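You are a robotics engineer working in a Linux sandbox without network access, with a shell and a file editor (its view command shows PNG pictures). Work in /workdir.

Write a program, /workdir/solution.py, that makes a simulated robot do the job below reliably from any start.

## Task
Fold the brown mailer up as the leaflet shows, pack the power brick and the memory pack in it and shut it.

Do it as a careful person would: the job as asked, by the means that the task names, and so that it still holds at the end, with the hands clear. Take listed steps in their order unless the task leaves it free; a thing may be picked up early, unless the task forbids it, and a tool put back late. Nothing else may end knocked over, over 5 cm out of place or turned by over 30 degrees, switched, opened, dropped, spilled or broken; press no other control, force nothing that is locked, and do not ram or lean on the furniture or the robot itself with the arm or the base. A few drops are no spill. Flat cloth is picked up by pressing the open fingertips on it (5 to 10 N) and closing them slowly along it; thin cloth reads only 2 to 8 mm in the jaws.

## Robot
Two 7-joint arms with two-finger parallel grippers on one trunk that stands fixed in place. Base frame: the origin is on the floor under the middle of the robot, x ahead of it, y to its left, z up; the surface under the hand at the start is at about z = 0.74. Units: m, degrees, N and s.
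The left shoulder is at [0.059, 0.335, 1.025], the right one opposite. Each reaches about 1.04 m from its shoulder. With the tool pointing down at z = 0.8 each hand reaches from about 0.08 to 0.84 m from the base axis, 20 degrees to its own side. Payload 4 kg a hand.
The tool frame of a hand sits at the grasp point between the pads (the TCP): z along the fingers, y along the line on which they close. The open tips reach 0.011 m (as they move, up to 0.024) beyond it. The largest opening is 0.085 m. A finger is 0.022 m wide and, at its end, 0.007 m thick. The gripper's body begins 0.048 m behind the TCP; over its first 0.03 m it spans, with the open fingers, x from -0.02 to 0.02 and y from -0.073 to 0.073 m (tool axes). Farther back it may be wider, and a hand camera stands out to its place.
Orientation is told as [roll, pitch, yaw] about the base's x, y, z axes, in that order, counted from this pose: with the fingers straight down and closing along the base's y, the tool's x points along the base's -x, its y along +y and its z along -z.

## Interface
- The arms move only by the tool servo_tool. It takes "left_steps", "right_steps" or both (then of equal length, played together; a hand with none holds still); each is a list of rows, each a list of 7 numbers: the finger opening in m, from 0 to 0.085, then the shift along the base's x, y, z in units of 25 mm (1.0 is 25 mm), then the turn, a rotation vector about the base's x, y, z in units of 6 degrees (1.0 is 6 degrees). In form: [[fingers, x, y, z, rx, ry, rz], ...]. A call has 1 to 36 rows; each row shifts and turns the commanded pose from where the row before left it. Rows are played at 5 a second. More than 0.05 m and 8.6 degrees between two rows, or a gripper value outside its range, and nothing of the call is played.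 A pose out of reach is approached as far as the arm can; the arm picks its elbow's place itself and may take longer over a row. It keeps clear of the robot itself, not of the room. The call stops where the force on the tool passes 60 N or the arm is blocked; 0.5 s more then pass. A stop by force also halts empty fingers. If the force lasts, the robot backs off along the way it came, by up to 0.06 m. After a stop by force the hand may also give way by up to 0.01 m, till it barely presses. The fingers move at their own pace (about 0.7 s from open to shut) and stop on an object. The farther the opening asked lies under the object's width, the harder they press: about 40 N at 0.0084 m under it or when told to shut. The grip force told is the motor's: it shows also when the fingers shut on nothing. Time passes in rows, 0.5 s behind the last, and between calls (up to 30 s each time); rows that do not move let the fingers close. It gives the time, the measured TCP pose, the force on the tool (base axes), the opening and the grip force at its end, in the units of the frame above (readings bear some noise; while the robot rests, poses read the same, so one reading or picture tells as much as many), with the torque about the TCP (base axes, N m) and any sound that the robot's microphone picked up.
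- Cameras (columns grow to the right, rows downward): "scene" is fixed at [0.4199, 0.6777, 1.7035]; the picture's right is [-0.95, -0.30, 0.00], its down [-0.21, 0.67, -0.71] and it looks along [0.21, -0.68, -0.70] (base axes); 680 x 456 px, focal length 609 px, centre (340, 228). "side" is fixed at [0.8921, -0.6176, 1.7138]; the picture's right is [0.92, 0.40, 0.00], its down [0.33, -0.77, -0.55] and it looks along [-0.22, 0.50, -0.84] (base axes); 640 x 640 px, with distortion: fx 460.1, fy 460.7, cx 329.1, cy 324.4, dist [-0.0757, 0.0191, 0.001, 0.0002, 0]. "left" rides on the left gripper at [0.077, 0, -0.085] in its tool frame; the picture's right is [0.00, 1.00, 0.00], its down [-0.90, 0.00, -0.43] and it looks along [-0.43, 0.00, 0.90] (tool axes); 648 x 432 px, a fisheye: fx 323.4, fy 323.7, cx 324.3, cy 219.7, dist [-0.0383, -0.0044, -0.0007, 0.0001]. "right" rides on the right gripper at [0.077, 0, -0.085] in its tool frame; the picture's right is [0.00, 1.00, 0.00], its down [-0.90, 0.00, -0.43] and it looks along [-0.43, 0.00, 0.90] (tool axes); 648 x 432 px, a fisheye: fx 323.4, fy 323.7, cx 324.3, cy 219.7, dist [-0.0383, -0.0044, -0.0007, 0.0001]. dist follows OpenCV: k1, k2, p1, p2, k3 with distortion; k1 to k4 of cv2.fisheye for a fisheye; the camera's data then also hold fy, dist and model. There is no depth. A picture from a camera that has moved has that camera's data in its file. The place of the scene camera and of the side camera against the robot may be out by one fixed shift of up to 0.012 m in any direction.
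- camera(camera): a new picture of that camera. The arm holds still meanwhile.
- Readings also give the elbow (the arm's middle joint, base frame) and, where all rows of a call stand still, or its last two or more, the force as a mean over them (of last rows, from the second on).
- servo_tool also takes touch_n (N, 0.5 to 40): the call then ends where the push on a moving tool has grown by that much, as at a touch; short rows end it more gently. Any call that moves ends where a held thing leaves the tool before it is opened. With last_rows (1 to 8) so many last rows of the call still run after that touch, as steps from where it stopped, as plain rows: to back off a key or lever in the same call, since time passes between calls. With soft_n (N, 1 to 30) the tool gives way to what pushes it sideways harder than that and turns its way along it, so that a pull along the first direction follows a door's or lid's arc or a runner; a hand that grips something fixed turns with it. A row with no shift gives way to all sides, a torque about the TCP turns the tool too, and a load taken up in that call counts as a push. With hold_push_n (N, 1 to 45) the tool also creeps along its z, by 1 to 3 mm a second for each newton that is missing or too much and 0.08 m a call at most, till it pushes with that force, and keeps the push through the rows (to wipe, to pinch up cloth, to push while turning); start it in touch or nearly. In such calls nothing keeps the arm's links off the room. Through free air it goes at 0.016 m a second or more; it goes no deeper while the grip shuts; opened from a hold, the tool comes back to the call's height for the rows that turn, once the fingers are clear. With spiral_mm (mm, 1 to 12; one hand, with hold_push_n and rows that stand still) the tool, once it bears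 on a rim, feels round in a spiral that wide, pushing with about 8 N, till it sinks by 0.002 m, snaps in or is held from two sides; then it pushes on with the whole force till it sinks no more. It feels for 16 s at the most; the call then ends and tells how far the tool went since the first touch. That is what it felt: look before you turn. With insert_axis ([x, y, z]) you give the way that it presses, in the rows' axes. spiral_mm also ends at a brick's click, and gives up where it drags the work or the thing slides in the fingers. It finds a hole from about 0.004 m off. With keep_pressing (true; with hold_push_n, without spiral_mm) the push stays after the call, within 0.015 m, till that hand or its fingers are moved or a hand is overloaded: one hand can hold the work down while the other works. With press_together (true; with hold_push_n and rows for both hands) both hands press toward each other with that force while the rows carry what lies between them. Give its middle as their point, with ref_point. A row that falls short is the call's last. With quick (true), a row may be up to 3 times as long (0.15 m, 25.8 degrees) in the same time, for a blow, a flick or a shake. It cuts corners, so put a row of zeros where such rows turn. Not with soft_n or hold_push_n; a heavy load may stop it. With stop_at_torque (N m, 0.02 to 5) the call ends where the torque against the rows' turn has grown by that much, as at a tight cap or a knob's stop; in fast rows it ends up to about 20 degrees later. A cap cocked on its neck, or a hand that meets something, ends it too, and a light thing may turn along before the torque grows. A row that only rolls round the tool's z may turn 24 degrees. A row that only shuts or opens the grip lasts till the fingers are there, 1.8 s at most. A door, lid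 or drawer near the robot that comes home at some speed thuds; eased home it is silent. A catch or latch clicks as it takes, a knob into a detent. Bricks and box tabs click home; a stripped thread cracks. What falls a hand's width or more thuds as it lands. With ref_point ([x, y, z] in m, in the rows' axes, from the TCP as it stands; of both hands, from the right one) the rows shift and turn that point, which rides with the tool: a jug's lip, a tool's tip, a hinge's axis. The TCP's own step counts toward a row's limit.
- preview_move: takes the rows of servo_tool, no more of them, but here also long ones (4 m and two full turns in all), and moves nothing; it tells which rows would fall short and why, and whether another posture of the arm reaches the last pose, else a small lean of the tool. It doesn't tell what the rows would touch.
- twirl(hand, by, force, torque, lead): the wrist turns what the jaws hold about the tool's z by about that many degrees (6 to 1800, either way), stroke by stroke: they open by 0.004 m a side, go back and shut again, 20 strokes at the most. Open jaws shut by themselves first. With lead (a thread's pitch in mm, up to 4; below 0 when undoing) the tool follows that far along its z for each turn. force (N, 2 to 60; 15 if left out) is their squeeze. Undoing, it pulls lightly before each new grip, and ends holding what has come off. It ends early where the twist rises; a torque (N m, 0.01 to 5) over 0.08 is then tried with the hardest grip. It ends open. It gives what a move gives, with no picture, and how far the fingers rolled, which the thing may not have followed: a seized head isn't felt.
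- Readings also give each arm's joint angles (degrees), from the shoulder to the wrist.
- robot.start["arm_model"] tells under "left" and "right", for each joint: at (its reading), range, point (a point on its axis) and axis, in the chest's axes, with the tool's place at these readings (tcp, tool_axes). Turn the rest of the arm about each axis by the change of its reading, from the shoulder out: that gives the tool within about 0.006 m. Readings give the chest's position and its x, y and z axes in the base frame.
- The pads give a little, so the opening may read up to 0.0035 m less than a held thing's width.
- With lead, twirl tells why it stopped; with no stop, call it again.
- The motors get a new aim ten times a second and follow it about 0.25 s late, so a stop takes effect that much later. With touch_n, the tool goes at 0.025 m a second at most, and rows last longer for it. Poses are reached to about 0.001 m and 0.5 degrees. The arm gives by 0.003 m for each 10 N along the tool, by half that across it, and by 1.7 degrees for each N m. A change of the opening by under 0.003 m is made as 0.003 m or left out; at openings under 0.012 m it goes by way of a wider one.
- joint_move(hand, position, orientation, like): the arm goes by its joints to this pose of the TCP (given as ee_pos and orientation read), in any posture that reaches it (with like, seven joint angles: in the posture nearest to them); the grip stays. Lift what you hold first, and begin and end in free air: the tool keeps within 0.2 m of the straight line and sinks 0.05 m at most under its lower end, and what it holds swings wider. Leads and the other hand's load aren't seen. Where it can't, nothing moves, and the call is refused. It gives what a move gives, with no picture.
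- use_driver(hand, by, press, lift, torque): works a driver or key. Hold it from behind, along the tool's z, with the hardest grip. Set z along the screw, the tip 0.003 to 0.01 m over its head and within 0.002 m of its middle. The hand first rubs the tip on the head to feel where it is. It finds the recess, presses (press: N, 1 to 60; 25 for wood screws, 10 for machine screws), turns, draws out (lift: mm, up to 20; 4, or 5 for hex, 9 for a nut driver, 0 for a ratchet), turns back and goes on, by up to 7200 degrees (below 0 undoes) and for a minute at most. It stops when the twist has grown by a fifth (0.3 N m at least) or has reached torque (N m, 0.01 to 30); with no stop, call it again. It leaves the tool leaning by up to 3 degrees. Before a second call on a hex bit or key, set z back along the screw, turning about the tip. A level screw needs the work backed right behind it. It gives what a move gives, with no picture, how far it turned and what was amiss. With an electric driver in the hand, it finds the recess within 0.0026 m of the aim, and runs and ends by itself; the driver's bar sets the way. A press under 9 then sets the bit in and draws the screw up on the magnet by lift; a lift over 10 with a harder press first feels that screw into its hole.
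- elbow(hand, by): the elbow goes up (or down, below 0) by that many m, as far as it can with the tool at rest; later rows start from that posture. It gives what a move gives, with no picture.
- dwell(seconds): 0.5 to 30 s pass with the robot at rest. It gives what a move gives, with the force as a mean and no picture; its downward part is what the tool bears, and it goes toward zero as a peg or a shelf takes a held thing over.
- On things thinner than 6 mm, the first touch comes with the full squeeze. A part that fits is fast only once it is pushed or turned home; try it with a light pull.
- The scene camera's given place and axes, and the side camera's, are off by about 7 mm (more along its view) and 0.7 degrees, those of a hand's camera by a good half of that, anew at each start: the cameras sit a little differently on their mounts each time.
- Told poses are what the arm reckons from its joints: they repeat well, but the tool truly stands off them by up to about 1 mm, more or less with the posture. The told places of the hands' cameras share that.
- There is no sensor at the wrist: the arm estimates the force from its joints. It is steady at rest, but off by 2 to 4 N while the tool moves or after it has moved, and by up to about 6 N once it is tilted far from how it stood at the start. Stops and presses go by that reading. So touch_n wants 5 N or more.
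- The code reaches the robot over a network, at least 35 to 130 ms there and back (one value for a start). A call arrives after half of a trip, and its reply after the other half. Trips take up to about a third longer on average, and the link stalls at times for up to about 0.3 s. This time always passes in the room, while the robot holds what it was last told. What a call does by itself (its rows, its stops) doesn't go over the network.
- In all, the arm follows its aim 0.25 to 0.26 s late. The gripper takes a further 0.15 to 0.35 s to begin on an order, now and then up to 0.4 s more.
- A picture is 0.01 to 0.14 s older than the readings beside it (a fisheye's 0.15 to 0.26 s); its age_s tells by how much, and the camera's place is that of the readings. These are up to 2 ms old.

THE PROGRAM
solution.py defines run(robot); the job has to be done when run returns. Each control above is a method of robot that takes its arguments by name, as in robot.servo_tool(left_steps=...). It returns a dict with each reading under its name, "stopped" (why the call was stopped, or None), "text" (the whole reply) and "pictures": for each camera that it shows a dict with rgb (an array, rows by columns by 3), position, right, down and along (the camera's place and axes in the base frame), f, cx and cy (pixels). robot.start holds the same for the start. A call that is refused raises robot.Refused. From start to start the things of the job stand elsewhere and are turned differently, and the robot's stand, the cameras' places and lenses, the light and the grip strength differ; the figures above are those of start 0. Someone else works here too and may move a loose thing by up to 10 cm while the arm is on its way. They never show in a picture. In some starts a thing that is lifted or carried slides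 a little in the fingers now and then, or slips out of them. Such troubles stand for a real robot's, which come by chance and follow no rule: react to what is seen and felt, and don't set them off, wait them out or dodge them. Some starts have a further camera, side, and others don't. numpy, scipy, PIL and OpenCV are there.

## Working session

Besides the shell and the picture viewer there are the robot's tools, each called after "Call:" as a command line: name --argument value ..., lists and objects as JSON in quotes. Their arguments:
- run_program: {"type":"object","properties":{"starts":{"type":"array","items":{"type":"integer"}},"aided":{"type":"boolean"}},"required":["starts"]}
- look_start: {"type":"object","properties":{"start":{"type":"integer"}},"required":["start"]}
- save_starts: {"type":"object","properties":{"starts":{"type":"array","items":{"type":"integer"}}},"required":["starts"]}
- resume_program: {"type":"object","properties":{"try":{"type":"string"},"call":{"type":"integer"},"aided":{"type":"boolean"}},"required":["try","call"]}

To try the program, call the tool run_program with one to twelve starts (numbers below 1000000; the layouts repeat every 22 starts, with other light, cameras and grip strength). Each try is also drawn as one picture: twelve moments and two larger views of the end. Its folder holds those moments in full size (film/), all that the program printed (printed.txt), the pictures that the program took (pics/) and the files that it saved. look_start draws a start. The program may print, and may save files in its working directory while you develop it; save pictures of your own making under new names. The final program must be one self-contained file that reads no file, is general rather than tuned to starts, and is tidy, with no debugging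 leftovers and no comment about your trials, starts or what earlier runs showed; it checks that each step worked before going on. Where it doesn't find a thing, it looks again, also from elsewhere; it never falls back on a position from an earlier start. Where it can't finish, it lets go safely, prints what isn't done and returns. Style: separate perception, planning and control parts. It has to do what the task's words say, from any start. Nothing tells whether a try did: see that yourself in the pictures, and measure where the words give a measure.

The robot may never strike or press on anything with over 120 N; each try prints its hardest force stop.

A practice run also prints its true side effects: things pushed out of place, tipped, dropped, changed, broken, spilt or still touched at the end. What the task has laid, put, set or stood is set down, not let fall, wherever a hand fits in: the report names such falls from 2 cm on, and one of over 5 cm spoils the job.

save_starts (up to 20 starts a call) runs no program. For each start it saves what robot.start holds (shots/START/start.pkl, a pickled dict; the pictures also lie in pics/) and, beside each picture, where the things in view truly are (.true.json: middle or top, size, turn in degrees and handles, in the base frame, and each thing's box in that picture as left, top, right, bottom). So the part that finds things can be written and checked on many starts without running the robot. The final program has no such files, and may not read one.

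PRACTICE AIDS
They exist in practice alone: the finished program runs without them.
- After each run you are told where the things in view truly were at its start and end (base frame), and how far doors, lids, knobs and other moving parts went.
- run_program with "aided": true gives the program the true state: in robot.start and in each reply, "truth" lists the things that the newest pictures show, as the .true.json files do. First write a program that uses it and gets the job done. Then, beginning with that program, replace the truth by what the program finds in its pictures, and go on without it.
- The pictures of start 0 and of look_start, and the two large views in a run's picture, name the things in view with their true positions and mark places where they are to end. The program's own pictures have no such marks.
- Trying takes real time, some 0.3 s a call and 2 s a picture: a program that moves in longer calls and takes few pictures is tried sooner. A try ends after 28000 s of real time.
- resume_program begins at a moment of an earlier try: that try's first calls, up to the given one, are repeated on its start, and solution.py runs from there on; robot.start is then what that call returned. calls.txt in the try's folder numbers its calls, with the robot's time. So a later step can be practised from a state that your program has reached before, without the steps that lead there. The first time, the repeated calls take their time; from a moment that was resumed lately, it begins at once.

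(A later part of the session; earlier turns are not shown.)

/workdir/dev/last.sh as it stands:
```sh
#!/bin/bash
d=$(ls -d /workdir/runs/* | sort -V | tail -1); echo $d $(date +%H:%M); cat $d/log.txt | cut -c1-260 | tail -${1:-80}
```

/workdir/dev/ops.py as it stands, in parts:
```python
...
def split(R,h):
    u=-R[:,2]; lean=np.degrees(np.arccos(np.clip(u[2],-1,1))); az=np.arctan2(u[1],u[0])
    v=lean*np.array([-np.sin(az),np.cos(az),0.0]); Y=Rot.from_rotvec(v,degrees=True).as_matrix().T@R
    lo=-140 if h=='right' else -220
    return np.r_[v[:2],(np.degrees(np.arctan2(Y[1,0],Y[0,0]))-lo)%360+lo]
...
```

Call:
run_program --starts '[0,1,2,3,4,5,6,7,8,9,10]' --aided true

```text
start 0: the program ran to its end; ended at 52 s after 23 calls; force stops 0; side effects: none; picture: runs/050_start0/film.png
truly, at the start (base frame, m): brown mailer middle [0.594, -0.115, 0.741], turned -87.0 degrees; power brick middle [0.768, 0.203, 0.752], turned 158.0 degrees; brown mailer inside top [0.598, -0.114, 0.743], turned -87.0 degrees; memory pack middle [0.815, -0.488, 0.749], turned 138.0 degrees; brown mailer right inner wall middle [0.604, -0.326, 0.741], turned to 0.0 degrees (shut 90.0, open 0.0); brown mailer right wall top middle [0.602, -0.289, 0.741], turned to 0.0 degrees (shut 90.0, open 0.0); brown mailer right front ear middle [0.506, -0.246, 0.741], turned to -0.0 degrees (shut 90.0, open 0.0); brown mailer right outer wall middle [0.6, -0.252, 0.741], turned to 0.0 degrees (shut 90.0, open 0.0); brown mailer right back ear middle [0.694, -0.238, 0.741], turned to 0.0 degrees (shut 90.0, open 0.0); brown mailer front wall middle [0.499, -0.119, 0.741], turned to 0.0 degrees (shut 90.0, open 0.0); brown mailer right lid wing middle [0.789, -0.223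, 0.741], turned to 0.0 degrees (shut 90.0, open 0.0)
truly, at the end (base frame, m): brown mailer middle [0.594, -0.115, 0.741], turned -87.0 degrees; power brick middle [0.768, 0.203, 0.752], turned 158.0 degrees; brown mailer inside top [0.598, -0.114, 0.743], turned -87.0 degrees; memory pack middle [0.815, -0.488, 0.749], turned 138.0 degrees; brown mailer right front ear middle [0.506, -0.246, 0.741], turned to -0.0 degrees (shut 90.0, open 0.0); brown mailer front wall middle [0.499, -0.119, 0.741], turned to 0.0 degrees (shut 90.0, open 0.0); brown mailer right outer wall middle [0.6, -0.252, 0.741], turned to 0.0 degrees (shut 90.0, open 0.0); brown mailer right wall top middle [0.602, -0.289, 0.741], turned to 0.0 degrees (shut 90.0, open 0.0); brown mailer right inner wall middle [0.604, -0.326, 0.741], turned to 0.0 degrees (shut 90.0, open 0.0); brown mailer left inner wall middle [0.585, 0.097, 0.741], turned to 0.0 degrees (shut 90.0, open 0.0); brown mailer right back ear middle [0.694, -0.238, 0.741], turned to 0.0 degrees (shut 90.0, open 0.0); brown mailer left wall top middle [0.586, 0.06, 0.741], turned to 0.0 degrees (shut 90.0, open 0.0); brown mailer left front ear middle [0.494, 0.009, 0.741], turned to -0.0 degrees (shut 90.0, open 0.0); brown mailer back wall middle [0.69, -0.11, 0.741], turned to -0.0 degrees (shut 90.0, open 0.0); brown mailer left outer wall middle [0.588, 0.023, 0.741], turned to 0.0 degrees (shut 90.0, open 0.0); brown mailer left back ear middle [0.683, 0.017, 0.741], turned to 0.0 degrees (shut 90.0, open 0.0)
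truly, parts that move: brown mailer right inner wall turns from 90 (shut) to 0 (open) degrees: 0 at the start, 0 to 0 on the way, 0 at the end; brown mailer right wall top turns from 90 (shut) to 0 (open) degrees: 0 at the start, 0 to 0 on the way, 0 at the end; brown mailer right front ear turns from 90 (shut) to 0 (open) degrees: -0 at the start, -0 to -0 on the way, -0 at the end; brown mailer right outer wall turns from 90 (shut) to 0 (open) degrees: 0 at the start, 0 to 0 on the way, 0 at the end; brown mailer right back ear turns from 90 (shut) to 0 (open) degrees: 0 at the start, 0 to 0 on the way, 0 at the end; brown mailer front wall turns from 90 (shut) to 0 (open) degrees: 0 at the start, 0 to 0 on the way, 0 at the end; brown mailer right lid wing turns from 90 (shut) to 0 (open) degrees: 0 at the start, 0 to 0 on the way, 0 at the end; brown mailer left inner wall turns from 90 (shut) to 0 (open) degrees: 0 at the start, 0 to 0 on the way, 0 at the end

start 1: the program ran to its end; ended at 49 s after 23 calls; force stops 0; side effects: none; picture: runs/050_start1/film.png
truly, at the start (base frame, m): brown mailer middle [0.55, -0.066, 0.741], turned -75.0 degrees; power brick middle [0.713, 0.189, 0.752], turned -178.0 degrees; brown mailer inside top [0.554, -0.065, 0.743], turned -75.0 degrees; memory pack middle [0.787, -0.255, 0.749], turned 170.0 degrees; brown mailer left inner wall middle [0.494, 0.138, 0.741], turned to 0.0 degrees (shut 90.0, open 0.0); brown mailer left wall top middle [0.504, 0.103, 0.741], turned to 0.0 degrees (shut 90.0, open 0.0); brown mailer left outer wall middle [0.514, 0.067, 0.741], turned to 0.0 degrees (shut 90.0, open 0.0); brown mailer left back ear middle [0.607, 0.082, 0.741], turned to 0.0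 degrees (shut 90.0, open 0.0); brown mailer left front ear middle [0.426, 0.032, 0.741], turned to -0.0 degrees (shut 90.0, open 0.0); brown mailer left lid wing middle [0.703, 0.097, 0.741], turned to 0.0 degrees (shut 90.0, open 0.0); brown mailer back wall middle [0.642, -0.041, 0.741], turned to -0.0 degrees (shut 90.0, open 0.0); brown mailer front wall middle [0.458, -0.091, 0.741], turned to 0.0 degrees (shut 90.0, open 0.0); brown mailer lid middle [0.733, -0.016, 0.741], turned to -0.0 degrees (shut 90.0, open 0.0); brown mailer tuck flap middle [0.82, 0.007, 0.741], turned to -0.0 degrees (shut 90.0, open 0.0)
truly, at the end (base frame, m): brown mailer middle [0.55, -0.066, 0.741], turned -75.0 degrees; power brick middle [0.713, 0.189, 0.752], turned -178.0 degrees; brown mailer inside top [0.554, -0.065, 0.743], turned -75.0 degrees; memory pack middle [0.787, -0.255, 0.749], turned 170.0 degrees; brown mailer right front ear middle [0.492, -0.214, 0.741], turned to -0.0 degrees (shut 90.0, open 0.0); brown mailer right outer wall middle [0.586, -0.199, 0.741], turned to 0.0 degrees (shut 90.0, open 0.0); brown mailer left inner wall middle [0.494, 0.138, 0.741], turned to 0.0 degrees (shut 90.0, open 0.0); brown mailer right wall top middle [0.596, -0.235, 0.741], turned to 0.0 degrees (shut 90.0, open 0.0); brown mailer front wall middle [0.458, -0.091, 0.741], turned to 0.0 degrees (shut 90.0, open 0.0); brown mailer right inner wall middle [0.605, -0.27, 0.741], turned to 0.0 degrees (shut 90.0, open 0.0); brown mailer left wall top middle [0.504, 0.103, 0.741], turned to 0.0 degrees (shut 90.0, open 0.0); brown mailer left outer wall middle [0.514, 0.067, 0.741], turned to 0.0 degrees (shut 90.0, open 0.0); brown mailer right back ear middle [0.674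, -0.164, 0.741], turned to 0.0 degrees (shut 90.0, open 0.0); brown mailer left back ear middle [0.607, 0.082, 0.741], turned to 0.0 degrees (shut 90.0, open 0.0); brown mailer left front ear middle [0.426, 0.032, 0.741], turned to -0.0 degrees (shut 90.0, open 0.0); brown mailer back wall middle [0.642, -0.041, 0.741], turned to -0.0 degrees (shut 90.0, open 0.0)
truly, parts that move: brown mailer left inner wall turns from 90 (shut) to 0 (open) degrees: 0 at the start, 0 to 0 on the way, 0 at the end; brown mailer left wall top turns from 90 (shut) to 0 (open) degrees: 0 at the start, 0 to 0 on the way, 0 at the end; brown mailer left outer wall turns from 90 (shut) to 0 (open) degrees: 0 at the start, 0 to 0 on the way, 0 at the end; brown mailer left back ear turns from 90 (shut) to 0 (open) degrees: 0 at the start, 0 to 0 on the way, 0 at the end; brown mailer left front ear turns from 90 (shut) to 0 (open) degrees: -0 at the start, -0 to -0 on the way, -0 at the end; brown mailer left lid wing turns from 90 (shut) to 0 (open) degrees: 0 at the start, 0 to 0 on the way, 0 at the end; brown mailer back wall turns from 90 (shut) to 0 (open) degrees: -0 at the start, -0 to -0 on the way, -0 at the end; brown mailer front wall turns from 90 (shut) to 0 (open) degrees: 0 at the start, 0 to 0 on the way, 0 at the end

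start 2: the program ran to its end; ended at 49 s after 23 calls; force stops 0; side effects: none; picture: runs/050_start2/film.png
truly, at the start (base frame, m): brown mailer middle [0.588, 0.089, 0.741], turned -107.0 degrees; power brick middle [0.812, 0.339, 0.752], turned 128.0 degrees; brown mailer inside top [0.591, 0.088, 0.743], turned -107.0 degrees; memory pack middle [0.64, -0.186, 0.749], turned 153.0 degrees; brown mailer right inner wall middle [0.526, -0.114, 0.741], turned to 0.0 degrees (shut 90.0, open 0.0); brown mailer right wall top middle [0.537, -0.079, 0.741], turned to 0.0 degrees (shut 90.0, open 0.0); brown mailer right outer wall middle [0.548, -0.043, 0.741], turned to 0.0 degrees (shut 90.0, open 0.0); brown mailer right back ear middle [0.641, -0.061, 0.741], turned to 0.0 degrees (shut 90.0, open 0.0); brown mailer right front ear middle [0.46, -0.006, 0.741], turned to -0.0 degrees (shut 90.0, open 0.0); brown mailer right lid wing middle [0.735, -0.079, 0.741], turned to 0.0 degrees (shut 90.0, open 0.0); brown mailer back wall middle [0.679, 0.061, 0.741], turned to -0.0 degrees (shut 90.0, open 0.0); brown mailer front wall middle [0.496, 0.116, 0.741], turned to 0.0 degrees (shut 90.0, open 0.0); brown mailer lid middle [0.769, 0.034, 0.741], turned to -0.0 degrees (shut 90.0, open 0.0)
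truly, at the end (base frame, m): brown mailer middle [0.588, 0.089, 0.741], turned -107.0 degrees; power brick middle [0.812, 0.339, 0.752], turned 128.0 degrees; brown mailer inside top [0.591, 0.088, 0.743], turned -107.0 degrees; memory pack middle [0.64, -0.186, 0.749], turned 153.0 degrees; brown mailer left front ear middle [0.534, 0.238, 0.741], turned to -0.0 degrees (shut 90.0, open 0.0); brown mailer right inner wall middle [0.526, -0.114, 0.741], turned to 0.0 degrees (shut 90.0, open 0.0); brown mailer front wall middle [0.496, 0.116, 0.741], turned to 0.0 degrees (shut 90.0, open 0.0); brown mailer right wall top middle [0.537, -0.079, 0.741], turned to 0.0 degrees (shut 90.0, open 0.0); brown mailer left outer wall middle [0.627, 0.22, 0.741], turned to 0.0 degrees (shut 90.0, open 0.0); brown mailer left wall top middle [0.638, 0.256, 0.741], turned to 0.0 degrees (shut 90.0, open 0.0); brown mailer left inner wall middle [0.649, 0.291, 0.741], turned to 0.0 degrees (shut 90.0, open 0.0); brown mailer right outer wall middle [0.548, -0.043, 0.741], turned to 0.0 degrees (shut 90.0, open 0.0); brown mailer right front ear middle [0.46, -0.006, 0.741], turned to -0.0 degrees (shut 90.0, open 0.0); brown mailer right back ear middle [0.641, -0.061, 0.741], turned to 0.0 degrees (shut 90.0, open 0.0); brown mailer left back ear middle [0.715, 0.183, 0.741], turned to 0.0 degrees (shut 90.0, open 0.0); brown mailer back wall middle [0.679, 0.061, 0.741], turned to -0.0 degrees (shut 90.0, open 0.0)
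truly, parts that move: brown mailer right inner wall turns from 90 (shut) to 0 (open) degrees: 0 at the start, 0 to 0 on the way, 0 at the end; brown mailer right wall top turns from 90 (shut) to 0 (open) degrees: 0 at the start, 0 to 0 on the way, 0 at the end; brown mailer right outer wall turns from 90 (shut) to 0 (open) degrees: 0 at the start, 0 to 0 on the way, 0 at the end; brown mailer right back ear turns from 90 (shut) to 0 (open) degrees: 0 at the start, 0 to 0 on the way, 0 at the end; brown mailer right front ear turns from 90 (shut) to 0 (open) degrees: -0 at the start, -0 to -0 on the way, -0 at the end; brown mailer right lid wing turns from 90 (shut) to 0 (open) degrees: 0 at the start, 0 to 0 on the way, 0 at the end; brown mailer back wall turns from 90 (shut) to 0 (open) degrees: -0 at the start, -0 to -0 on the way, -0 at the end; brown mailer front wall turns from 90 (shut) to 0 (open) degrees: 0 at the start, 0 to 0 on the way, 0 at the end

start 3: the program ran to its end; ended at 53 s after 23 calls; force stops 0; side effects: none; picture: runs/050_start3/film.png
truly, at the start (base frame, m): brown mailer middle [0.614, -0.22, 0.741], turned -21.0 degrees; power brick middle [0.456, 0.141, 0.752], turned 47.0 degrees; brown mailer inside top [0.615, -0.216, 0.743], turned -21.0 degrees; memory pack middle [0.679, -0.468, 0.749], turned -20.0 degrees; brown mailer front wall middle [0.579, -0.308, 0.741], turned to 0.0 degrees (shut 90.0, open 0.0); brown mailer left front ear middle [0.461, -0.262, 0.741], turned to -0.0 degrees (shut 90.0, open 0.0); brown mailer left inner wall middle [0.416, -0.144, 0.741], turned to 0.0 degrees (shut 90.0, open 0.0); brown mailer right front ear middle [0.699, -0.353, 0.741], turned to -0.0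 degrees (shut 90.0, open 0.0); brown mailer left back ear middle [0.529, -0.086, 0.741], turned to 0.0 degrees (shut 90.0, open 0.0); brown mailer left wall top middle [0.45, -0.157, 0.741], turned to 0.0 degrees (shut 90.0, open 0.0); brown mailer left lid wing middle [0.572, 0.0, 0.741], turned to 0.0 degrees (shut 90.0, open 0.0); brown mailer left outer wall middle [0.485, -0.17, 0.741], turned to 0.0 degrees (shut 90.0, open 0.0); brown mailer right outer wall middle [0.742, -0.269, 0.741], turned to 0.0 degrees (shut 90.0, open 0.0); brown mailer right wall top middle [0.777, -0.282, 0.741], turned to 0.0 degrees (shut 90.0, open 0.0); brown mailer right inner wall middle [0.811, -0.296, 0.741], turned to 0.0 degrees (shut 90.0, open 0.0); brown mailer back wall middle [0.648, -0.13, 0.741], turned to -0.0 degrees (shut 90.0, open 0.0)
truly, at the end (base frame, m): brown mailer middle [0.614, -0.22, 0.741], turned -21.0 degrees; power brick middle [0.456, 0.141, 0.752], turned 47.0 degrees; brown mailer inside top [0.615, -0.216, 0.743], turned -21.0 degrees; memory pack middle [0.679, -0.468, 0.749], turned -20.0 degrees; brown mailer left outer wall middle [0.485, -0.17, 0.741], turned to 0.0 degrees (shut 90.0, open 0.0); brown mailer left front ear middle [0.461, -0.262, 0.741], turned to -0.0 degrees (shut 90.0, open 0.0); brown mailer left wall top middle [0.45, -0.157, 0.741], turned to 0.0 degrees (shut 90.0, open 0.0); brown mailer left inner wall middle [0.416, -0.144, 0.741], turned to 0.0 degrees (shut 90.0, open 0.0); brown mailer left back ear middle [0.529, -0.086, 0.741], turned to 0.0 degrees (shut 90.0, open 0.0); brown mailer front wall middle [0.579, -0.308, 0.741], turned to 0.0 degrees (shut 90.0, open 0.0); brown mailer back wall middle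 [0.648, -0.13, 0.741], turned to -0.0 degrees (shut 90.0, open 0.0); brown mailer left lid wing middle [0.572, 0.0, 0.741], turned to 0.0 degrees (shut 90.0, open 0.0); brown mailer lid middle [0.682, -0.043, 0.741], turned to -0.0 degrees (shut 90.0, open 0.0); brown mailer right front ear middle [0.699, -0.353, 0.741], turned to -0.0 degrees (shut 90.0, open 0.0); brown mailer right outer wall middle [0.742, -0.269, 0.741], turned to 0.0 degrees (shut 90.0, open 0.0); brown mailer right back ear middle [0.767, -0.178, 0.741], turned to 0.0 degrees (shut 90.0, open 0.0)
truly, parts that move: brown mailer front wall turns from 90 (shut) to 0 (open) degrees: 0 at the start, 0 to 0 on the way, 0 at the end; brown mailer left front ear turns from 90 (shut) to 0 (open) degrees: -0 at the start, -0 to -0 on the way, -0 at the end; brown mailer left inner wall turns from 90 (shut) to 0 (open) degrees: 0 at the start, 0 to 0 on the way, 0 at the end; brown mailer right front ear turns from 90 (shut) to 0 (open) degrees: -0 at the start, -0 to -0 on the way, -0 at the end; brown mailer left back ear turns from 90 (shut) to 0 (open) degrees: 0 at the start, 0 to 0 on the way, 0 at the end; brown mailer left wall top turns from 90 (shut) to 0 (open) degrees: 0 at the start, 0 to 0 on the way, 0 at the end; brown mailer left lid wing turns from 90 (shut) to 0 (open) degrees: 0 at the start, 0 to 0 on the way, 0 at the end; brown mailer left outer wall turns from 90 (shut) to 0 (open) degrees: 0 at the start, 0 to 0 on the way, 0 at the end

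start 4: the program ran to its end; ended at 53 s after 23 calls; force stops 0; side effects: none; picture: runs/050_start4/film.png
truly, at the start (base frame, m): brown mailer middle [0.569, 0.202, 0.741], turned 179.0 degrees; power brick middle [0.679, 0.453, 0.752], turned 41.0 degrees; brown mailer inside top [0.569, 0.198, 0.743], turned 179.0 degrees; memory pack middle [0.586, -0.292, 0.749], turned 71.0 degrees; brown mailer tuck flap middle [0.563, -0.078, 0.741], turned to -0.0 degrees (shut 90.0, open 0.0); brown mailer lid middle [0.565, 0.013, 0.741], turned to -0.0 degrees (shut 90.0, open 0.0); brown mailer front wall middle [0.571, 0.297, 0.741], turned to 0.0 degrees (shut 90.0, open 0.0); brown mailer right lid wing middle [0.448, 0.014, 0.741], turned to 0.0 degrees (shut 90.0, open 0.0); brown mailer right front ear middle [0.443, 0.299, 0.741], turned to -0.0 degrees (shut 90.0, open 0.0); brown mailer left lid wing middle [0.682, 0.01, 0.741], turned to 0.0 degrees (shut 90.0, open 0.0); brown mailer back wall middle [0.567, 0.106, 0.741], turned to -0.0 degrees (shut 90.0, open 0.0); brown mailer right outer wall middle [0.432, 0.205, 0.741], turned to 0.0 degrees (shut 90.0, open 0.0); brown mailer right back ear middle [0.44, 0.111, 0.741], turned to 0.0 degrees (shut 90.0, open 0.0); brown mailer right wall top middle [0.394, 0.206, 0.741], turned to 0.0 degrees (shut 90.0, open 0.0); brown mailer left front ear middle [0.698, 0.293, 0.741], turned to -0.0 degrees (shut 90.0, open 0.0); brown mailer right inner wall middle [0.357, 0.206, 0.741], turned to 0.0 degrees (shut 90.0, open 0.0)
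truly, at the end (base frame, m): brown mailer middle [0.569, 0.202, 0.741], turned 179.0 degrees; power brick middle [0.679, 0.453, 0.752], turned 41.0 degrees; brown mailer inside top [0.569, 0.198, 0.743], turned 179.0 degrees; memory pack middle [0.586, -0.292, 0.749], turned 71.0 degrees; brown mailer right front ear middle [0.443, 0.299, 0.741], turned to -0.0 degrees (shut 90.0, open 0.0); brown mailer right outer wall middle [0.432, 0.205, 0.741], turned to 0.0 degrees (shut 90.0, open 0.0); brown mailer right wall top middle [0.394, 0.206, 0.741], turned to 0.0 degrees (shut 90.0, open 0.0); brown mailer front wall middle [0.571, 0.297, 0.741], turned to 0.0 degrees (shut 90.0, open 0.0); brown mailer right inner wall middle [0.357, 0.206, 0.741], turned to 0.0 degrees (shut 90.0, open 0.0); brown mailer right back ear middle [0.44, 0.111, 0.741], turned to 0.0 degrees (shut 90.0, open 0.0); brown mailer tuck flap middle [0.563, -0.078, 0.741], turned to -0.0 degrees (shut 90.0, open 0.0); brown mailer back wall middle [0.567, 0.106, 0.741], turned to -0.0 degrees (shut 90.0, open 0.0); brown mailer left front ear middle [0.698, 0.293, 0.741], turned to -0.0 degrees (shut 90.0, open 0.0); brown mailer right lid wing middle [0.448, 0.014, 0.741], turned to 0.0 degrees (shut 90.0, open 0.0); brown mailer left outer wall middle [0.706, 0.199, 0.741], turned to 0.0 degrees (shut 90.0, open 0.0); brown mailer lid middle [0.565, 0.013, 0.741], turned to -0.0 degrees (shut 90.0, open 0.0)
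truly, parts that move: brown mailer tuck flap turns from 90 (shut) to 0 (open) degrees: -0 at the start, -0 to -0 on the way, -0 at the end; brown mailer lid turns from 90 (shut) to 0 (open) degrees: -0 at the start, -0 to -0 on the way, -0 at the end; brown mailer front wall turns from 90 (shut) to 0 (open) degrees: 0 at the start, 0 to 0 on the way, 0 at the end; brown mailer right lid wing turns from 90 (shut) to 0 (open) degrees: 0 at the start, 0 to 0 on the way, 0 at the end; brown mailer right front ear turns from 90 (shut) to 0 (open) degrees: -0 at the start, -0 to -0 on the way, -0 at the end; brown mailer left lid wing turns from 90 (shut) to 0 (open) degrees: 0 at the start, 0 to 0 on the way, 0 at the end; brown mailer back wall turns from 90 (shut) to 0 (open) degrees: -0 at the start, -0 to -0 on the way, -0 at the end; brown mailer right outer wall turns from 90 (shut) to 0 (open) degrees: 0 at the start, 0 to 0 on the way, 0 at the end

start 5: the program ran to its end; ended at 52 s after 23 calls; force stops 0; side effects: none; picture: runs/050_start5/film.png
truly, at the start (base frame, m): brown mailer middle [0.536, -0.106, 0.741], turned -113.0 degrees; power brick middle [0.656, 0.335, 0.752], turned -118.0 degrees; brown mailer inside top [0.54, -0.108, 0.743], turned -113.0 degrees; memory pack middle [0.634, -0.407, 0.749], turned 152.0 degrees; brown mailer left front ear middle [0.498, 0.048, 0.741], turned to -0.0 degrees (shut 90.0, open 0.0); brown mailer right wall top middle [0.468, -0.268, 0.741], turned to 0.0 degrees (shut 90.0, open 0.0); brown mailer right inner wall middle [0.454, -0.302, 0.741], turned to 0.0 degrees (shut 90.0, open 0.0); brown mailer right outer wall middle [0.483, -0.233, 0.741], turned to 0.0 degrees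 (shut 90.0, open 0.0); brown mailer right back ear middle [0.573, -0.26, 0.741], turned to 0.0 degrees (shut 90.0, open 0.0); brown mailer right front ear middle [0.4, -0.188, 0.741], turned to -0.0 degrees (shut 90.0, open 0.0); brown mailer left outer wall middle [0.589, 0.02, 0.741], turned to 0.0 degrees (shut 90.0, open 0.0); brown mailer left wall top middle [0.603, 0.055, 0.741], turned to 0.0 degrees (shut 90.0, open 0.0); brown mailer front wall middle [0.448, -0.07, 0.741], turned to 0.0 degrees (shut 90.0, open 0.0); brown mailer left inner wall middle [0.618, 0.089, 0.741], turned to 0.0 degrees (shut 90.0, open 0.0); brown mailer right lid wing middle [0.666, -0.288, 0.741], turned to 0.0 degrees (shut 90.0, open 0.0); brown mailer back wall middle [0.624, -0.143, 0.741], turned to -0.0 degrees (shut 90.0, open 0.0)
truly, at the end (base frame, m): brown mailer middle [0.536, -0.106, 0.741], turned -113.0 degrees; power brick middle [0.656, 0.335, 0.752], turned -118.0 degrees; brown mailer inside top [0.54, -0.108, 0.743], turned -113.0 degrees; memory pack middle [0.634, -0.407, 0.749], turned 152.0 degrees; brown mailer right outer wall middle [0.483, -0.233, 0.741], turned to 0.0 degrees (shut 90.0, open 0.0); brown mailer right wall top middle [0.468, -0.268, 0.741], turned to 0.0 degrees (shut 90.0, open 0.0); brown mailer right front ear middle [0.4, -0.188, 0.741], turned to -0.0 degrees (shut 90.0, open 0.0); brown mailer right inner wall middle [0.454, -0.302, 0.741], turned to 0.0 degrees (shut 90.0, open 0.0); brown mailer right back ear middle [0.573, -0.26, 0.741], turned to 0.0 degrees (shut 90.0, open 0.0); brown mailer front wall middle [0.448, -0.07, 0.741], turned to 0.0 degrees (shut 90.0, open 0.0); brown mailer back wall middle [0.624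, -0.143, 0.741], turned to -0.0 degrees (shut 90.0, open 0.0); brown mailer right lid wing middle [0.666, -0.288, 0.741], turned to 0.0 degrees (shut 90.0, open 0.0); brown mailer left front ear middle [0.498, 0.048, 0.741], turned to -0.0 degrees (shut 90.0, open 0.0); brown mailer left inner wall middle [0.618, 0.089, 0.741], turned to 0.0 degrees (shut 90.0, open 0.0); brown mailer left wall top middle [0.603, 0.055, 0.741], turned to 0.0 degrees (shut 90.0, open 0.0); brown mailer lid middle [0.711, -0.18, 0.741], turned to -0.0 degrees (shut 90.0, open 0.0)
truly, parts that move: brown mailer left front ear turns from 90 (shut) to 0 (open) degrees: -0 at the start, -0 to -0 on the way, -0 at the end; brown mailer right wall top turns from 90 (shut) to 0 (open) degrees: 0 at the start, 0 to 0 on the way, 0 at the end; brown mailer right inner wall turns from 90 (shut) to 0 (open) degrees: 0 at the start, 0 to 0 on the way, 0 at the end; brown mailer right outer wall turns from 90 (shut) to 0 (open) degrees: 0 at the start, 0 to 0 on the way, 0 at the end; brown mailer right back ear turns from 90 (shut) to 0 (open) degrees: 0 at the start, 0 to 0 on the way, 0 at the end; brown mailer right front ear turns from 90 (shut) to 0 (open) degrees: -0 at the start, -0 to -0 on the way, -0 at the end; brown mailer left outer wall turns from 90 (shut) to 0 (open) degrees: 0 at the start, 0 to 0 on the way, 0 at the end; brown mailer left wall top turns from 90 (shut) to 0 (open) degrees: 0 at the start, 0 to 0 on the way, 0 at the end

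start 6: the program ran to its end; ended at 49 s after 23 calls; force stops 0; side effects: none; picture: runs/050_start6/film.png
truly, at the start (base frame, m): brown mailer middle [0.483, 0.045, 0.741], turned -122.0 degrees; power brick middle [0.698, 0.312, 0.752], turned 180.0 degrees; brown mailer inside top [0.486, 0.043, 0.743], turned -122.0 degrees; memory pack middle [0.569, -0.351, 0.749], turned 84.0 degrees; brown mailer right inner wall middle [0.371, -0.135, 0.741], turned to 0.0 degrees (shut 90.0, open 0.0); brown mailer right wall top middle [0.39, -0.104, 0.741], turned to 0.0 degrees (shut 90.0, open 0.0); brown mailer right back ear middle [0.495, -0.113, 0.741], turned to 0.0 degrees (shut 90.0, open 0.0); brown mailer right outer wall middle [0.41, -0.072, 0.741], turned to 0.0 degrees (shut 90.0, open 0.0); brown mailer right lid wing middle [0.582, -0.155, 0.741], turned to 0.0 degrees (shut 90.0, open 0.0); brown mailer right front ear middle [0.335, -0.014, 0.741], turned to -0.0 degrees (shut 90.0, open 0.0); brown mailer back wall middle [0.564, -0.006, 0.741], turned to -0.0 degrees (shut 90.0, open 0.0); brown mailer lid middle [0.644, -0.055, 0.741], turned to -0.0 degrees (shut 90.0, open 0.0); brown mailer front wall middle [0.402, 0.095, 0.741], turned to 0.0 degrees (shut 90.0, open 0.0); brown mailer tuck flap middle [0.72, -0.103, 0.741], turned to -0.0 degrees (shut 90.0, open 0.0)
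truly, at the end (base frame, m): brown mailer middle [0.483, 0.045, 0.741], turned -122.0 degrees; power brick middle [0.698, 0.312, 0.752], turned 180.0 degrees; brown mailer inside top [0.486, 0.043, 0.743], turned -122.0 degrees; memory pack middle [0.569, -0.351, 0.749], turned 84.0 degrees; brown mailer left front ear middle [0.47, 0.203, 0.741], turned to -0.0 degrees (shut 90.0, open 0.0); brown mailer right back ear middle [0.495, -0.113, 0.741], turned to 0.0 degrees (shut 90.0, open 0.0); brown mailer left wall top middle [0.575, 0.193, 0.741], turned to 0.0 degrees (shut 90.0, open 0.0); brown mailer left outer wall middle [0.555, 0.161, 0.741], turned to 0.0 degrees (shut 90.0, open 0.0); brown mailer left inner wall middle [0.595, 0.224, 0.741], turned to 0.0 degrees (shut 90.0, open 0.0); brown mailer right lid wing middle [0.582, -0.155, 0.741], turned to 0.0 degrees (shut 90.0, open 0.0); brown mailer right inner wall middle [0.371, -0.135, 0.741], turned to 0.0 degrees (shut 90.0, open 0.0); brown mailer right wall top middle [0.39, -0.104, 0.741], turned to 0.0 degrees (shut 90.0, open 0.0); brown mailer right outer wall middle [0.41, -0.072, 0.741], turned to 0.0 degrees (shut 90.0, open 0.0); brown mailer front wall middle [0.402, 0.095, 0.741], turned to 0.0 degrees (shut 90.0, open 0.0); brown mailer left back ear middle [0.63, 0.103, 0.741], turned to 0.0 degrees (shut 90.0, open 0.0); brown mailer back wall middle [0.564, -0.006, 0.741], turned to -0.0 degrees (shut 90.0, open 0.0)
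truly, parts that move: brown mailer right inner wall turns from 90 (shut) to 0 (open) degrees: 0 at the start, 0 to 0 on the way, 0 at the end; brown mailer right wall top turns from 90 (shut) to 0 (open) degrees: 0 at the start, 0 to 0 on the way, 0 at the end; brown mailer right back ear turns from 90 (shut) to 0 (open) degrees: 0 at the start, 0 to 0 on the way, 0 at the end; brown mailer right outer wall turns from 90 (shut) to 0 (open) degrees: 0 at the start, 0 to 0 on the way, 0 at the end; brown mailer right lid wing turns from 90 (shut) to 0 (open) degrees: 0 at the start, 0 to 0 on the way, 0 at the end; brown mailer right front ear turns from 90 (shut) to 0 (open) degrees: -0 at the start, -0 to -0 on the way, -0 at the end; brown mailer back wall turns from 90 (shut) to 0 (open) degrees: -0 at the start, -0 to -0 on the way, -0 at the end; brown mailer lid turns from 90 (shut) to 0 (open) degrees: -0 at the start, -0 to -0 on the way, -0 at the end

start 7: the program ran to its end; ended at 51 s after 23 calls; force stops 0; side effects: none; picture: runs/050_start7/film.png
truly, at the start (base frame, m): brown mailer middle [0.597, -0.017, 0.741], turned -84.0 degrees; power brick middle [0.829, 0.24, 0.752], turned 134.0 degrees; brown mailer inside top [0.601, -0.016, 0.743], turned -84.0 degrees; memory pack middle [0.737, -0.381, 0.749], turned -16.0 degrees; brown mailer right front ear middle [0.516, -0.153, 0.741], turned to -0.0 degrees (shut 90.0, open 0.0); brown mailer front wall middle [0.502, -0.026, 0.741], turned to 0.0 degrees (shut 90.0, open 0.0); brown mailer right outer wall middle [0.611, -0.153, 0.741], turned to 0.0 degrees (shut 90.0, open 0.0); brown mailer right wall top middle [0.615, -0.19, 0.741], turned to 0.0 degrees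 (shut 90.0, open 0.0); brown mailer right inner wall middle [0.619, -0.227, 0.741], turned to 0.0 degrees (shut 90.0, open 0.0); brown mailer left front ear middle [0.49, 0.101, 0.741], turned to -0.0 degrees (shut 90.0, open 0.0); brown mailer right back ear middle [0.704, -0.134, 0.741], turned to 0.0 degrees (shut 90.0, open 0.0)
truly, at the end (base frame, m): brown mailer middle [0.597, -0.017, 0.741], turned -84.0 degrees; power brick middle [0.829, 0.24, 0.752], turned 134.0 degrees; brown mailer inside top [0.601, -0.016, 0.743], turned -84.0 degrees; memory pack middle [0.737, -0.381, 0.749], turned -16.0 degrees; brown mailer right front ear middle [0.516, -0.153, 0.741], turned to -0.0 degrees (shut 90.0, open 0.0); brown mailer left inner wall middle [0.575, 0.194, 0.741], turned to 0.0 degrees (shut 90.0, open 0.0); brown mailer left wall top middle [0.579, 0.157, 0.741], turned to 0.0 degrees (shut 90.0, open 0.0); brown mailer right wall top middle [0.615, -0.19, 0.741], turned to 0.0 degrees (shut 90.0, open 0.0); brown mailer right inner wall middle [0.619, -0.227, 0.741], turned to 0.0 degrees (shut 90.0, open 0.0); brown mailer right outer wall middle [0.611, -0.153, 0.741], turned to 0.0 degrees (shut 90.0, open 0.0); brown mailer left front ear middle [0.49, 0.101, 0.741], turned to -0.0 degrees (shut 90.0, open 0.0); brown mailer left outer wall middle [0.583, 0.12, 0.741], turned to 0.0 degrees (shut 90.0, open 0.0); brown mailer front wall middle [0.502, -0.026, 0.741], turned to 0.0 degrees (shut 90.0, open 0.0); brown mailer left back ear middle [0.677, 0.12, 0.741], turned to 0.0 degrees (shut 90.0, open 0.0); brown mailer right back ear middle [0.704, -0.134, 0.741], turned to 0.0 degrees (shut 90.0, open 0.0); brown mailer back wall middle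 [0.692, -0.007, 0.741], turned to -0.0 degrees (shut 90.0, open 0.0)
truly, parts that move: brown mailer right front ear turns from 90 (shut) to 0 (open) degrees: -0 at the start, -0 to -0 on the way, -0 at the end; brown mailer front wall turns from 90 (shut) to 0 (open) degrees: 0 at the start, 0 to 0 on the way, 0 at the end; brown mailer right outer wall turns from 90 (shut) to 0 (open) degrees: 0 at the start, 0 to 0 on the way, 0 at the end; brown mailer right wall top turns from 90 (shut) to 0 (open) degrees: 0 at the start, 0 to 0 on the way, 0 at the end; brown mailer right inner wall turns from 90 (shut) to 0 (open) degrees: 0 at the start, 0 to 0 on the way, 0 at the end; brown mailer left front ear turns from 90 (shut) to 0 (open) degrees: -0 at the start, -0 to -0 on the way, -0 at the end; brown mailer right back ear turns from 90 (shut) to 0 (open) degrees: 0 at the start, 0 to 0 on the way, 0 at the end; brown mailer left inner wall turns from 90 (shut) to 0 (open) degrees: 0 at the start, 0 to 0 on the way, 0 at the end

start 8: the program ran to its end; ended at 50 s after 23 calls; force stops 0; side effects: none; picture: runs/050_start8/film.png
truly, at the start (base frame, m): brown mailer middle [0.56, 0.138, 0.741], turned -127.0 degrees; power brick middle [0.789, 0.353, 0.752], turned 98.0 degrees; brown mailer inside top [0.563, 0.136, 0.743], turned -127.0 degrees; memory pack middle [0.716, -0.258, 0.749], turned -50.0 degrees; brown mailer right back ear middle [0.558, -0.02, 0.741], turned to 0.0 degrees (shut 90.0, open 0.0); brown mailer right lid wing middle [0.64, -0.07, 0.741], turned to 0.0 degrees (shut 90.0, open 0.0); brown mailer right inner wall middle [0.432, -0.03, 0.741], turned to 0.0 degrees (shut 90.0, open 0.0);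 brown mailer right wall top middle [0.454, -0.001, 0.741], turned to 0.0 degrees (shut 90.0, open 0.0); brown mailer right outer wall middle [0.477, 0.029, 0.741], turned to 0.0 degrees (shut 90.0, open 0.0); brown mailer back wall middle [0.636, 0.08, 0.741], turned to -0.0 degrees (shut 90.0, open 0.0); brown mailer lid middle [0.711, 0.024, 0.741], turned to -0.0 degrees (shut 90.0, open 0.0); brown mailer right front ear middle [0.408, 0.094, 0.741], turned to -0.0 degrees (shut 90.0, open 0.0); brown mailer tuck flap middle [0.783, -0.031, 0.741], turned to -0.0 degrees (shut 90.0, open 0.0); brown mailer front wall middle [0.484, 0.196, 0.741], turned to 0.0 degrees (shut 90.0, open 0.0); brown mailer left lid wing middle [0.782, 0.117, 0.741], turned to 0.0 degrees (shut 90.0, open 0.0); brown mailer left back ear middle [0.712, 0.183, 0.741], turned to 0.0 degrees (shut 90.0, open 0.0)
truly, at the end (base frame, m): brown mailer middle [0.56, 0.138, 0.741], turned -127.0 degrees; power brick middle [0.789, 0.353, 0.752], turned 98.0 degrees; brown mailer inside top [0.563, 0.136, 0.743], turned -127.0 degrees; memory pack middle [0.716, -0.258, 0.749], turned -50.0 degrees; brown mailer front wall middle [0.484, 0.196, 0.741], turned to 0.0 degrees (shut 90.0, open 0.0); brown mailer left front ear middle [0.562, 0.297, 0.741], turned to -0.0 degrees (shut 90.0, open 0.0); brown mailer left outer wall middle [0.643, 0.248, 0.741], turned to 0.0 degrees (shut 90.0, open 0.0); brown mailer right front ear middle [0.408, 0.094, 0.741], turned to -0.0 degrees (shut 90.0, open 0.0); brown mailer right inner wall middle [0.432, -0.03, 0.741], turned to 0.0 degrees (shut 90.0, open 0.0); brown mailer left wall top middle [0.666, 0.278, 0.741], turned to 0.0 degrees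 (shut 90.0, open 0.0); brown mailer right back ear middle [0.558, -0.02, 0.741], turned to 0.0 degrees (shut 90.0, open 0.0); brown mailer right wall top middle [0.454, -0.001, 0.741], turned to 0.0 degrees (shut 90.0, open 0.0); brown mailer right lid wing middle [0.64, -0.07, 0.741], turned to 0.0 degrees (shut 90.0, open 0.0); brown mailer left inner wall middle [0.688, 0.307, 0.741], turned to 0.0 degrees (shut 90.0, open 0.0); brown mailer right outer wall middle [0.477, 0.029, 0.741], turned to 0.0 degrees (shut 90.0, open 0.0); brown mailer back wall middle [0.636, 0.08, 0.741], turned to -0.0 degrees (shut 90.0, open 0.0)
truly, parts that move: brown mailer right back ear turns from 90 (shut) to 0 (open) degrees: 0 at the start, 0 to 0 on the way, 0 at the end; brown mailer right lid wing turns from 90 (shut) to 0 (open) degrees: 0 at the start, 0 to 0 on the way, 0 at the end; brown mailer right inner wall turns from 90 (shut) to 0 (open) degrees: 0 at the start, 0 to 0 on the way, 0 at the end; brown mailer right wall top turns from 90 (shut) to 0 (open) degrees: 0 at the start, 0 to 0 on the way, 0 at the end; brown mailer right outer wall turns from 90 (shut) to 0 (open) degrees: 0 at the start, 0 to 0 on the way, 0 at the end; brown mailer back wall turns from 90 (shut) to 0 (open) degrees: -0 at the start, -0 to -0 on the way, -0 at the end; brown mailer lid turns from 90 (shut) to 0 (open) degrees: -0 at the start, -0 to -0 on the way, -0 at the end; brown mailer right front ear turns from 90 (shut) to 0 (open) degrees: -0 at the start, -0 to -0 on the way, -0 at the end

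start 9: the program ran to its end; ended at 51 s after 23 calls; force stops 0; side effects: none; picture: runs/050_start9/film.png
truly, at the start (base frame, m): brown mailer middle [0.446, -0.004, 0.741], turned -76.0 degrees; power brick middle [0.637, 0.251, 0.752], turned -157.0 degrees; brown mailer inside top [0.45, -0.003, 0.743], turned -76.0 degrees; memory pack middle [0.629, -0.267, 0.749], turned 5.0 degrees; brown mailer right inner wall middle [0.498, -0.209, 0.741], turned to 0.0 degrees (shut 90.0, open 0.0); brown mailer right wall top middle [0.489, -0.174, 0.741], turned to 0.0 degrees (shut 90.0, open 0.0); brown mailer right outer wall middle [0.48, -0.137, 0.741], turned to 0.0 degrees (shut 90.0, open 0.0); brown mailer right back ear middle [0.569, -0.105, 0.741], turned to 0.0 degrees (shut 90.0, open 0.0); brown mailer right front ear middle [0.386, -0.151, 0.741], turned to -0.0 degrees (shut 90.0, open 0.0); brown mailer right lid wing middle [0.659, -0.072, 0.741], turned to 0.0 degrees (shut 90.0, open 0.0); brown mailer back wall middle [0.539, 0.019, 0.741], turned to -0.0 degrees (shut 90.0, open 0.0); brown mailer left wall top middle [0.404, 0.166, 0.741], turned to 0.0 degrees (shut 90.0, open 0.0); brown mailer left outer wall middle [0.413, 0.129, 0.741], turned to 0.0 degrees (shut 90.0, open 0.0); brown mailer left inner wall middle [0.395, 0.201, 0.741], turned to 0.0 degrees (shut 90.0, open 0.0); brown mailer front wall middle [0.354, -0.027, 0.741], turned to 0.0 degrees (shut 90.0, open 0.0); brown mailer left back ear middle [0.507, 0.143, 0.741], turned to 0.0 degrees (shut 90.0, open 0.0)
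truly, at the end (base frame, m): brown mailer middle [0.446, -0.004, 0.741], turned -76.0 degrees; power brick middle [0.637, 0.251, 0.752], turned -157.0 degrees; brown mailer inside top [0.45, -0.003, 0.743], turned -76.0 degrees; memory pack middle [0.629, -0.267, 0.749], turned 5.0 degrees; brown mailer right inner wall middle [0.498, -0.209, 0.741], turned to 0.0 degrees (shut 90.0, open 0.0); brown mailer right wall top middle [0.489, -0.174, 0.741], turned to 0.0 degrees (shut 90.0, open 0.0); brown mailer right outer wall middle [0.48, -0.137, 0.741], turned to 0.0 degrees (shut 90.0, open 0.0); brown mailer left inner wall middle [0.395, 0.201, 0.741], turned to 0.0 degrees (shut 90.0, open 0.0); brown mailer right front ear middle [0.386, -0.151, 0.741], turned to -0.0 degrees (shut 90.0, open 0.0); brown mailer left back ear middle [0.507, 0.143, 0.741], turned to 0.0 degrees (shut 90.0, open 0.0); brown mailer left wall top middle [0.404, 0.166, 0.741], turned to 0.0 degrees (shut 90.0, open 0.0); brown mailer right back ear middle [0.569, -0.105, 0.741], turned to 0.0 degrees (shut 90.0, open 0.0); brown mailer left outer wall middle [0.413, 0.129, 0.741], turned to 0.0 degrees (shut 90.0, open 0.0); brown mailer left lid wing middle [0.602, 0.156, 0.741], turned to 0.0 degrees (shut 90.0, open 0.0); brown mailer left front ear middle [0.324, 0.097, 0.741], turned to -0.0 degrees (shut 90.0, open 0.0); brown mailer front wall middle [0.354, -0.027, 0.741], turned to 0.0 degrees (shut 90.0, open 0.0)
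truly, parts that move: brown mailer right inner wall turns from 90 (shut) to 0 (open) degrees: 0 at the start, 0 to 0 on the way, 0 at the end; brown mailer right wall top turns from 90 (shut) to 0 (open) degrees: 0 at the start, 0 to 0 on the way, 0 at the end; brown mailer right outer wall turns from 90 (shut) to 0 (open) degrees: 0 at the start, 0 to 0 on the way, 0 at the end; brown mailer right back ear turns from 90 (shut) to 0 (open) degrees: 0 at the start, 0 to 0 on the way, 0 at the end; brown mailer right front ear turns from 90 (shut) to 0 (open) degrees: -0 at the start, -0 to -0 on the way, -0 at the end; brown mailer right lid wing turns from 90 (shut) to 0 (open) degrees: 0 at the start, 0 to 0 on the way, 0 at the end; brown mailer back wall turns from 90 (shut) to 0 (open) degrees: -0 at the start, -0 to -0 on the way, -0 at the end; brown mailer left wall top turns from 90 (shut) to 0 (open) degrees: 0 at the start, 0 to 0 on the way, 0 at the end

start 10: the program ran to its end; ended at 49 s after 23 calls; force stops 0; side effects: none; picture: runs/050_start10/film.png
truly, at the start (base frame, m): brown mailer middle [0.574, -0.013, 0.741], turned 121.0 degrees; power brick middle [0.668, 0.404, 0.752], turned -75.0 degrees; brown mailer inside top [0.571, -0.015, 0.743], turned 121.0 degrees; memory pack middle [0.831, -0.333, 0.749], turned 69.0 degrees; brown mailer left lid wing middle [0.472, -0.212, 0.741], turned to 0.0 degrees (shut 90.0, open 0.0); brown mailer left back ear middle [0.559, -0.171, 0.741], turned to 0.0 degrees (shut 90.0, open 0.0); brown mailer right inner wall middle [0.465, 0.168, 0.741], turned to 0.0 degrees (shut 90.0, open 0.0); brown mailer left inner wall middle [0.683, -0.194, 0.741], turned to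 0.0 degrees (shut 90.0, open 0.0); brown mailer left wall top middle [0.664, -0.163, 0.741], turned to 0.0 degrees (shut 90.0, open 0.0); brown mailer left outer wall middle [0.645, -0.131, 0.741], turned to -0.0 degrees (shut 90.0, open 0.0); brown mailer right wall top middle [0.484, 0.137, 0.741], turned to 0.0 degrees (shut 90.0, open 0.0); brown mailer right outer wall middle [0.503, 0.105, 0.741], turned to 0.0 degrees (shut 90.0, open 0.0); brown mailer right front ear middle [0.589, 0.145, 0.741], turned to -0.0 degrees (shut 90.0, open 0.0); brown mailer lid middle [0.412, -0.111, 0.741], turned to -0.0 degrees (shut 90.0, open 0.0); brown mailer back wall middle [0.492, -0.063, 0.741], turned to -0.0 degrees (shut 90.0, open 0.0); brown mailer tuck flap middle [0.335, -0.158, 0.741], turned to -0.0 degrees (shut 90.0, open 0.0)
truly, at the end (base frame, m): brown mailer middle [0.574, -0.013, 0.741], turned 121.0 degrees; power brick middle [0.668, 0.404, 0.752], turned -75.0 degrees; brown mailer inside top [0.571, -0.015, 0.743], turned 121.0 degrees; memory pack middle [0.831, -0.333, 0.749], turned 69.0 degrees; brown mailer left lid wing middle [0.472, -0.212, 0.741], turned to 0.0 degrees (shut 90.0, open 0.0); brown mailer right inner wall middle [0.465, 0.168, 0.741], turned to 0.0 degrees (shut 90.0, open 0.0); brown mailer left back ear middle [0.559, -0.171, 0.741], turned to 0.0 degrees (shut 90.0, open 0.0); brown mailer right wall top middle [0.484, 0.137, 0.741], turned to 0.0 degrees (shut 90.0, open 0.0); brown mailer lid middle [0.412, -0.111, 0.741], turned to -0.0 degrees (shut 90.0, open 0.0); brown mailer right outer wall middle [0.503, 0.105, 0.741], turned to 0.0 degrees (shut 90.0, open 0.0); brown mailer back wall middle [0.492,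 -0.063, 0.741], turned to -0.0 degrees (shut 90.0, open 0.0); brown mailer right front ear middle [0.589, 0.145, 0.741], turned to -0.0 degrees (shut 90.0, open 0.0); brown mailer tuck flap middle [0.335, -0.158, 0.741], turned to -0.0 degrees (shut 90.0, open 0.0); brown mailer left outer wall middle [0.645, -0.131, 0.741], turned to -0.0 degrees (shut 90.0, open 0.0); brown mailer left wall top middle [0.664, -0.163, 0.741], turned to 0.0 degrees (shut 90.0, open 0.0); brown mailer left inner wall middle [0.683, -0.194, 0.741], turned to 0.0 degrees (shut 90.0, open 0.0)
truly, parts that move: brown mailer left lid wing turns from 90 (shut) to 0 (open) degrees: 0 at the start, 0 to 0 on the way, 0 at the end; brown mailer left back ear turns from 90 (shut) to 0 (open) degrees: 0 at the start, 0 to 0 on the way, 0 at the end; brown mailer right inner wall turns from 90 (shut) to 0 (open) degrees: 0 at the start, 0 to 0 on the way, 0 at the end; brown mailer left inner wall turns from 90 (shut) to 0 (open) degrees: 0 at the start, 0 to 0 on the way, 0 at the end; brown mailer left wall top turns from 90 (shut) to 0 (open) degrees: 0 at the start, 0 to 0 on the way, 0 at the end; brown mailer left outer wall turns from 90 (shut) to 0 (open) degrees: -0 at the start, -0 to -0 on the way, -0 at the end; brown mailer right wall top turns from 90 (shut) to 0 (open) degrees: 0 at the start, 0 to 0 on the way, 0 at the end; brown mailer right outer wall turns from 90 (shut) to 0 (open) degrees: 0 at the start, 0 to 0 on the way, 0 at the end
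```

```bash
cd /workdir; for d in $(ls -d runs/* | sort -V | tail -11); do echo $d $(tail -1 $d/log.txt); done; dev/last.sh 40
```

```text
runs/050_start0 ##### END real 66s (594.4,-114.6,-87.5)
runs/050_start1 ##### END real 51s (550.0,-66.0,-74.9)
runs/050_start2 ##### END real 60s (587.8,89.0,-106.9)
runs/050_start3 ##### END real 66s (613.8,-219.6,-21.2)
runs/050_start4 ##### END real 63s (569.0,202.0,178.9)
runs/050_start5 ##### END real 66s (535.9,-106.4,-112.6)
runs/050_start6 ##### END real 60s (482.8,44.6,-121.9)
runs/050_start7 ##### END real 62s (597.0,-16.6,-83.9)
runs/050_start8 ##### END real 49s (560.2,138.4,-127.2)
runs/050_start9 ##### END real 58s (446.1,-4.0,-75.9)
runs/050_start10 ##### END real 55s (573.9,-13.4,120.9)
/workdir/runs/050_start10 03:38
##### finding the blank and the two things real 0s
[1] 6s servo L27(269,-62,269) f[0,0,1] g0 R27(-126,173,270) f[-1,-1,-2] g0 | (573.9,-13.4,120.9)
[2] 7s joint L0(269,-62,269) f[0,0,1] g0 | 
[3] 8s joint R0(-126,173,270) f[-1,-1,-2] g0 | 
[6] 10s servo L7(231,-224,287) f[1,-1,0] g0 | (573.8,-13.3,121.0)
[8] 14s servo L16(129,-6,255) f[0,-1,2] g0 | (574.1,-13.1,121.1)
[10] 18s servo L13(130,57,230) f[-1,0,0] g0 | 
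[12] 26s servo L36(129,35,210) f[-1,0,0] g0 | 
[14] 29s servo L13(269,-62,271) f[-1,0,1] g0 | (573.9,-13.4,120.9)
[15] 31s servo R7(-283,86,286) f[1,0,1] g0 | (574.1,-13.1,121.0)
[17] 35s servo R16(-70,113,254) f[-1,0,2] g0 | (573.9,-13.4,120.9)
[19] 38s servo R13(-12,143,231) f[-2,-1,0] g0 | 
[21] 46s servo R36(-32,131,211) f[0,0,1] g0 | 
[23] 49s servo R13(-126,173,271) f[1,-1,0] g0 | 
  item memory pack [0.831, -0.333, 0.749] 69.0 0
  item power brick [0.668, 0.404, 0.752] -75.0 0
##### END real 55s (573.9,-13.4,120.9) 
```

```bash
cd /workdir; ls runs/050_start3/pics | head -30; cat > dev/grid.py <<'E'
import sys,glob
from PIL import Image, ImageDraw
# grid.py rundir cols scale idx...
d=sys.argv[1]; c=int(sys.argv[2]); k=float(sys.argv[3])
fs=sorted(glob.glob(f'/workdir/runs/{d}/pics/*.png'),key=lambda p:int(p.split('/')[-1].split('_')[0]))
fs=[f for f in fs if not f.split('/')[-1].startswith('000')]
sel=[fs[int(i)] for i in sys.argv[4:]] or fs
W,H=int(648*k),int(432*k); r=(len(sel)+c-1)//c
M=Image.new('RGB',(c*W,r*H))
for i,f in enumerate(sel):
    im=Image.open(f).convert('RGB').resize((W,H),Image.LANCZOS); ImageDraw.Draw(im).text((3,3),f.split('/')[-1],fill=(255,255,0)); M.paste(im,((i%c)*W,(i//c)*H))
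M.save('/workdir/view/a.png')
E
python dev/grid.py 050_start3 3 0.8
```

```text
000_left.json
000_left.png
000_right.json
000_right.png
000_scene.json
000_scene.png
000_side.json
000_side.png
006_left.json
006_left.png
007_right.json
007_right.png
009_left.json
009_left.png
012_left.json
012_left.png
014_left.json
014_left.png
017_left.json
017_left.png
021_right.json
021_right.png
023_right.json
023_right.png
026_right.json
026_right.png
029_right.json
029_right.png
```

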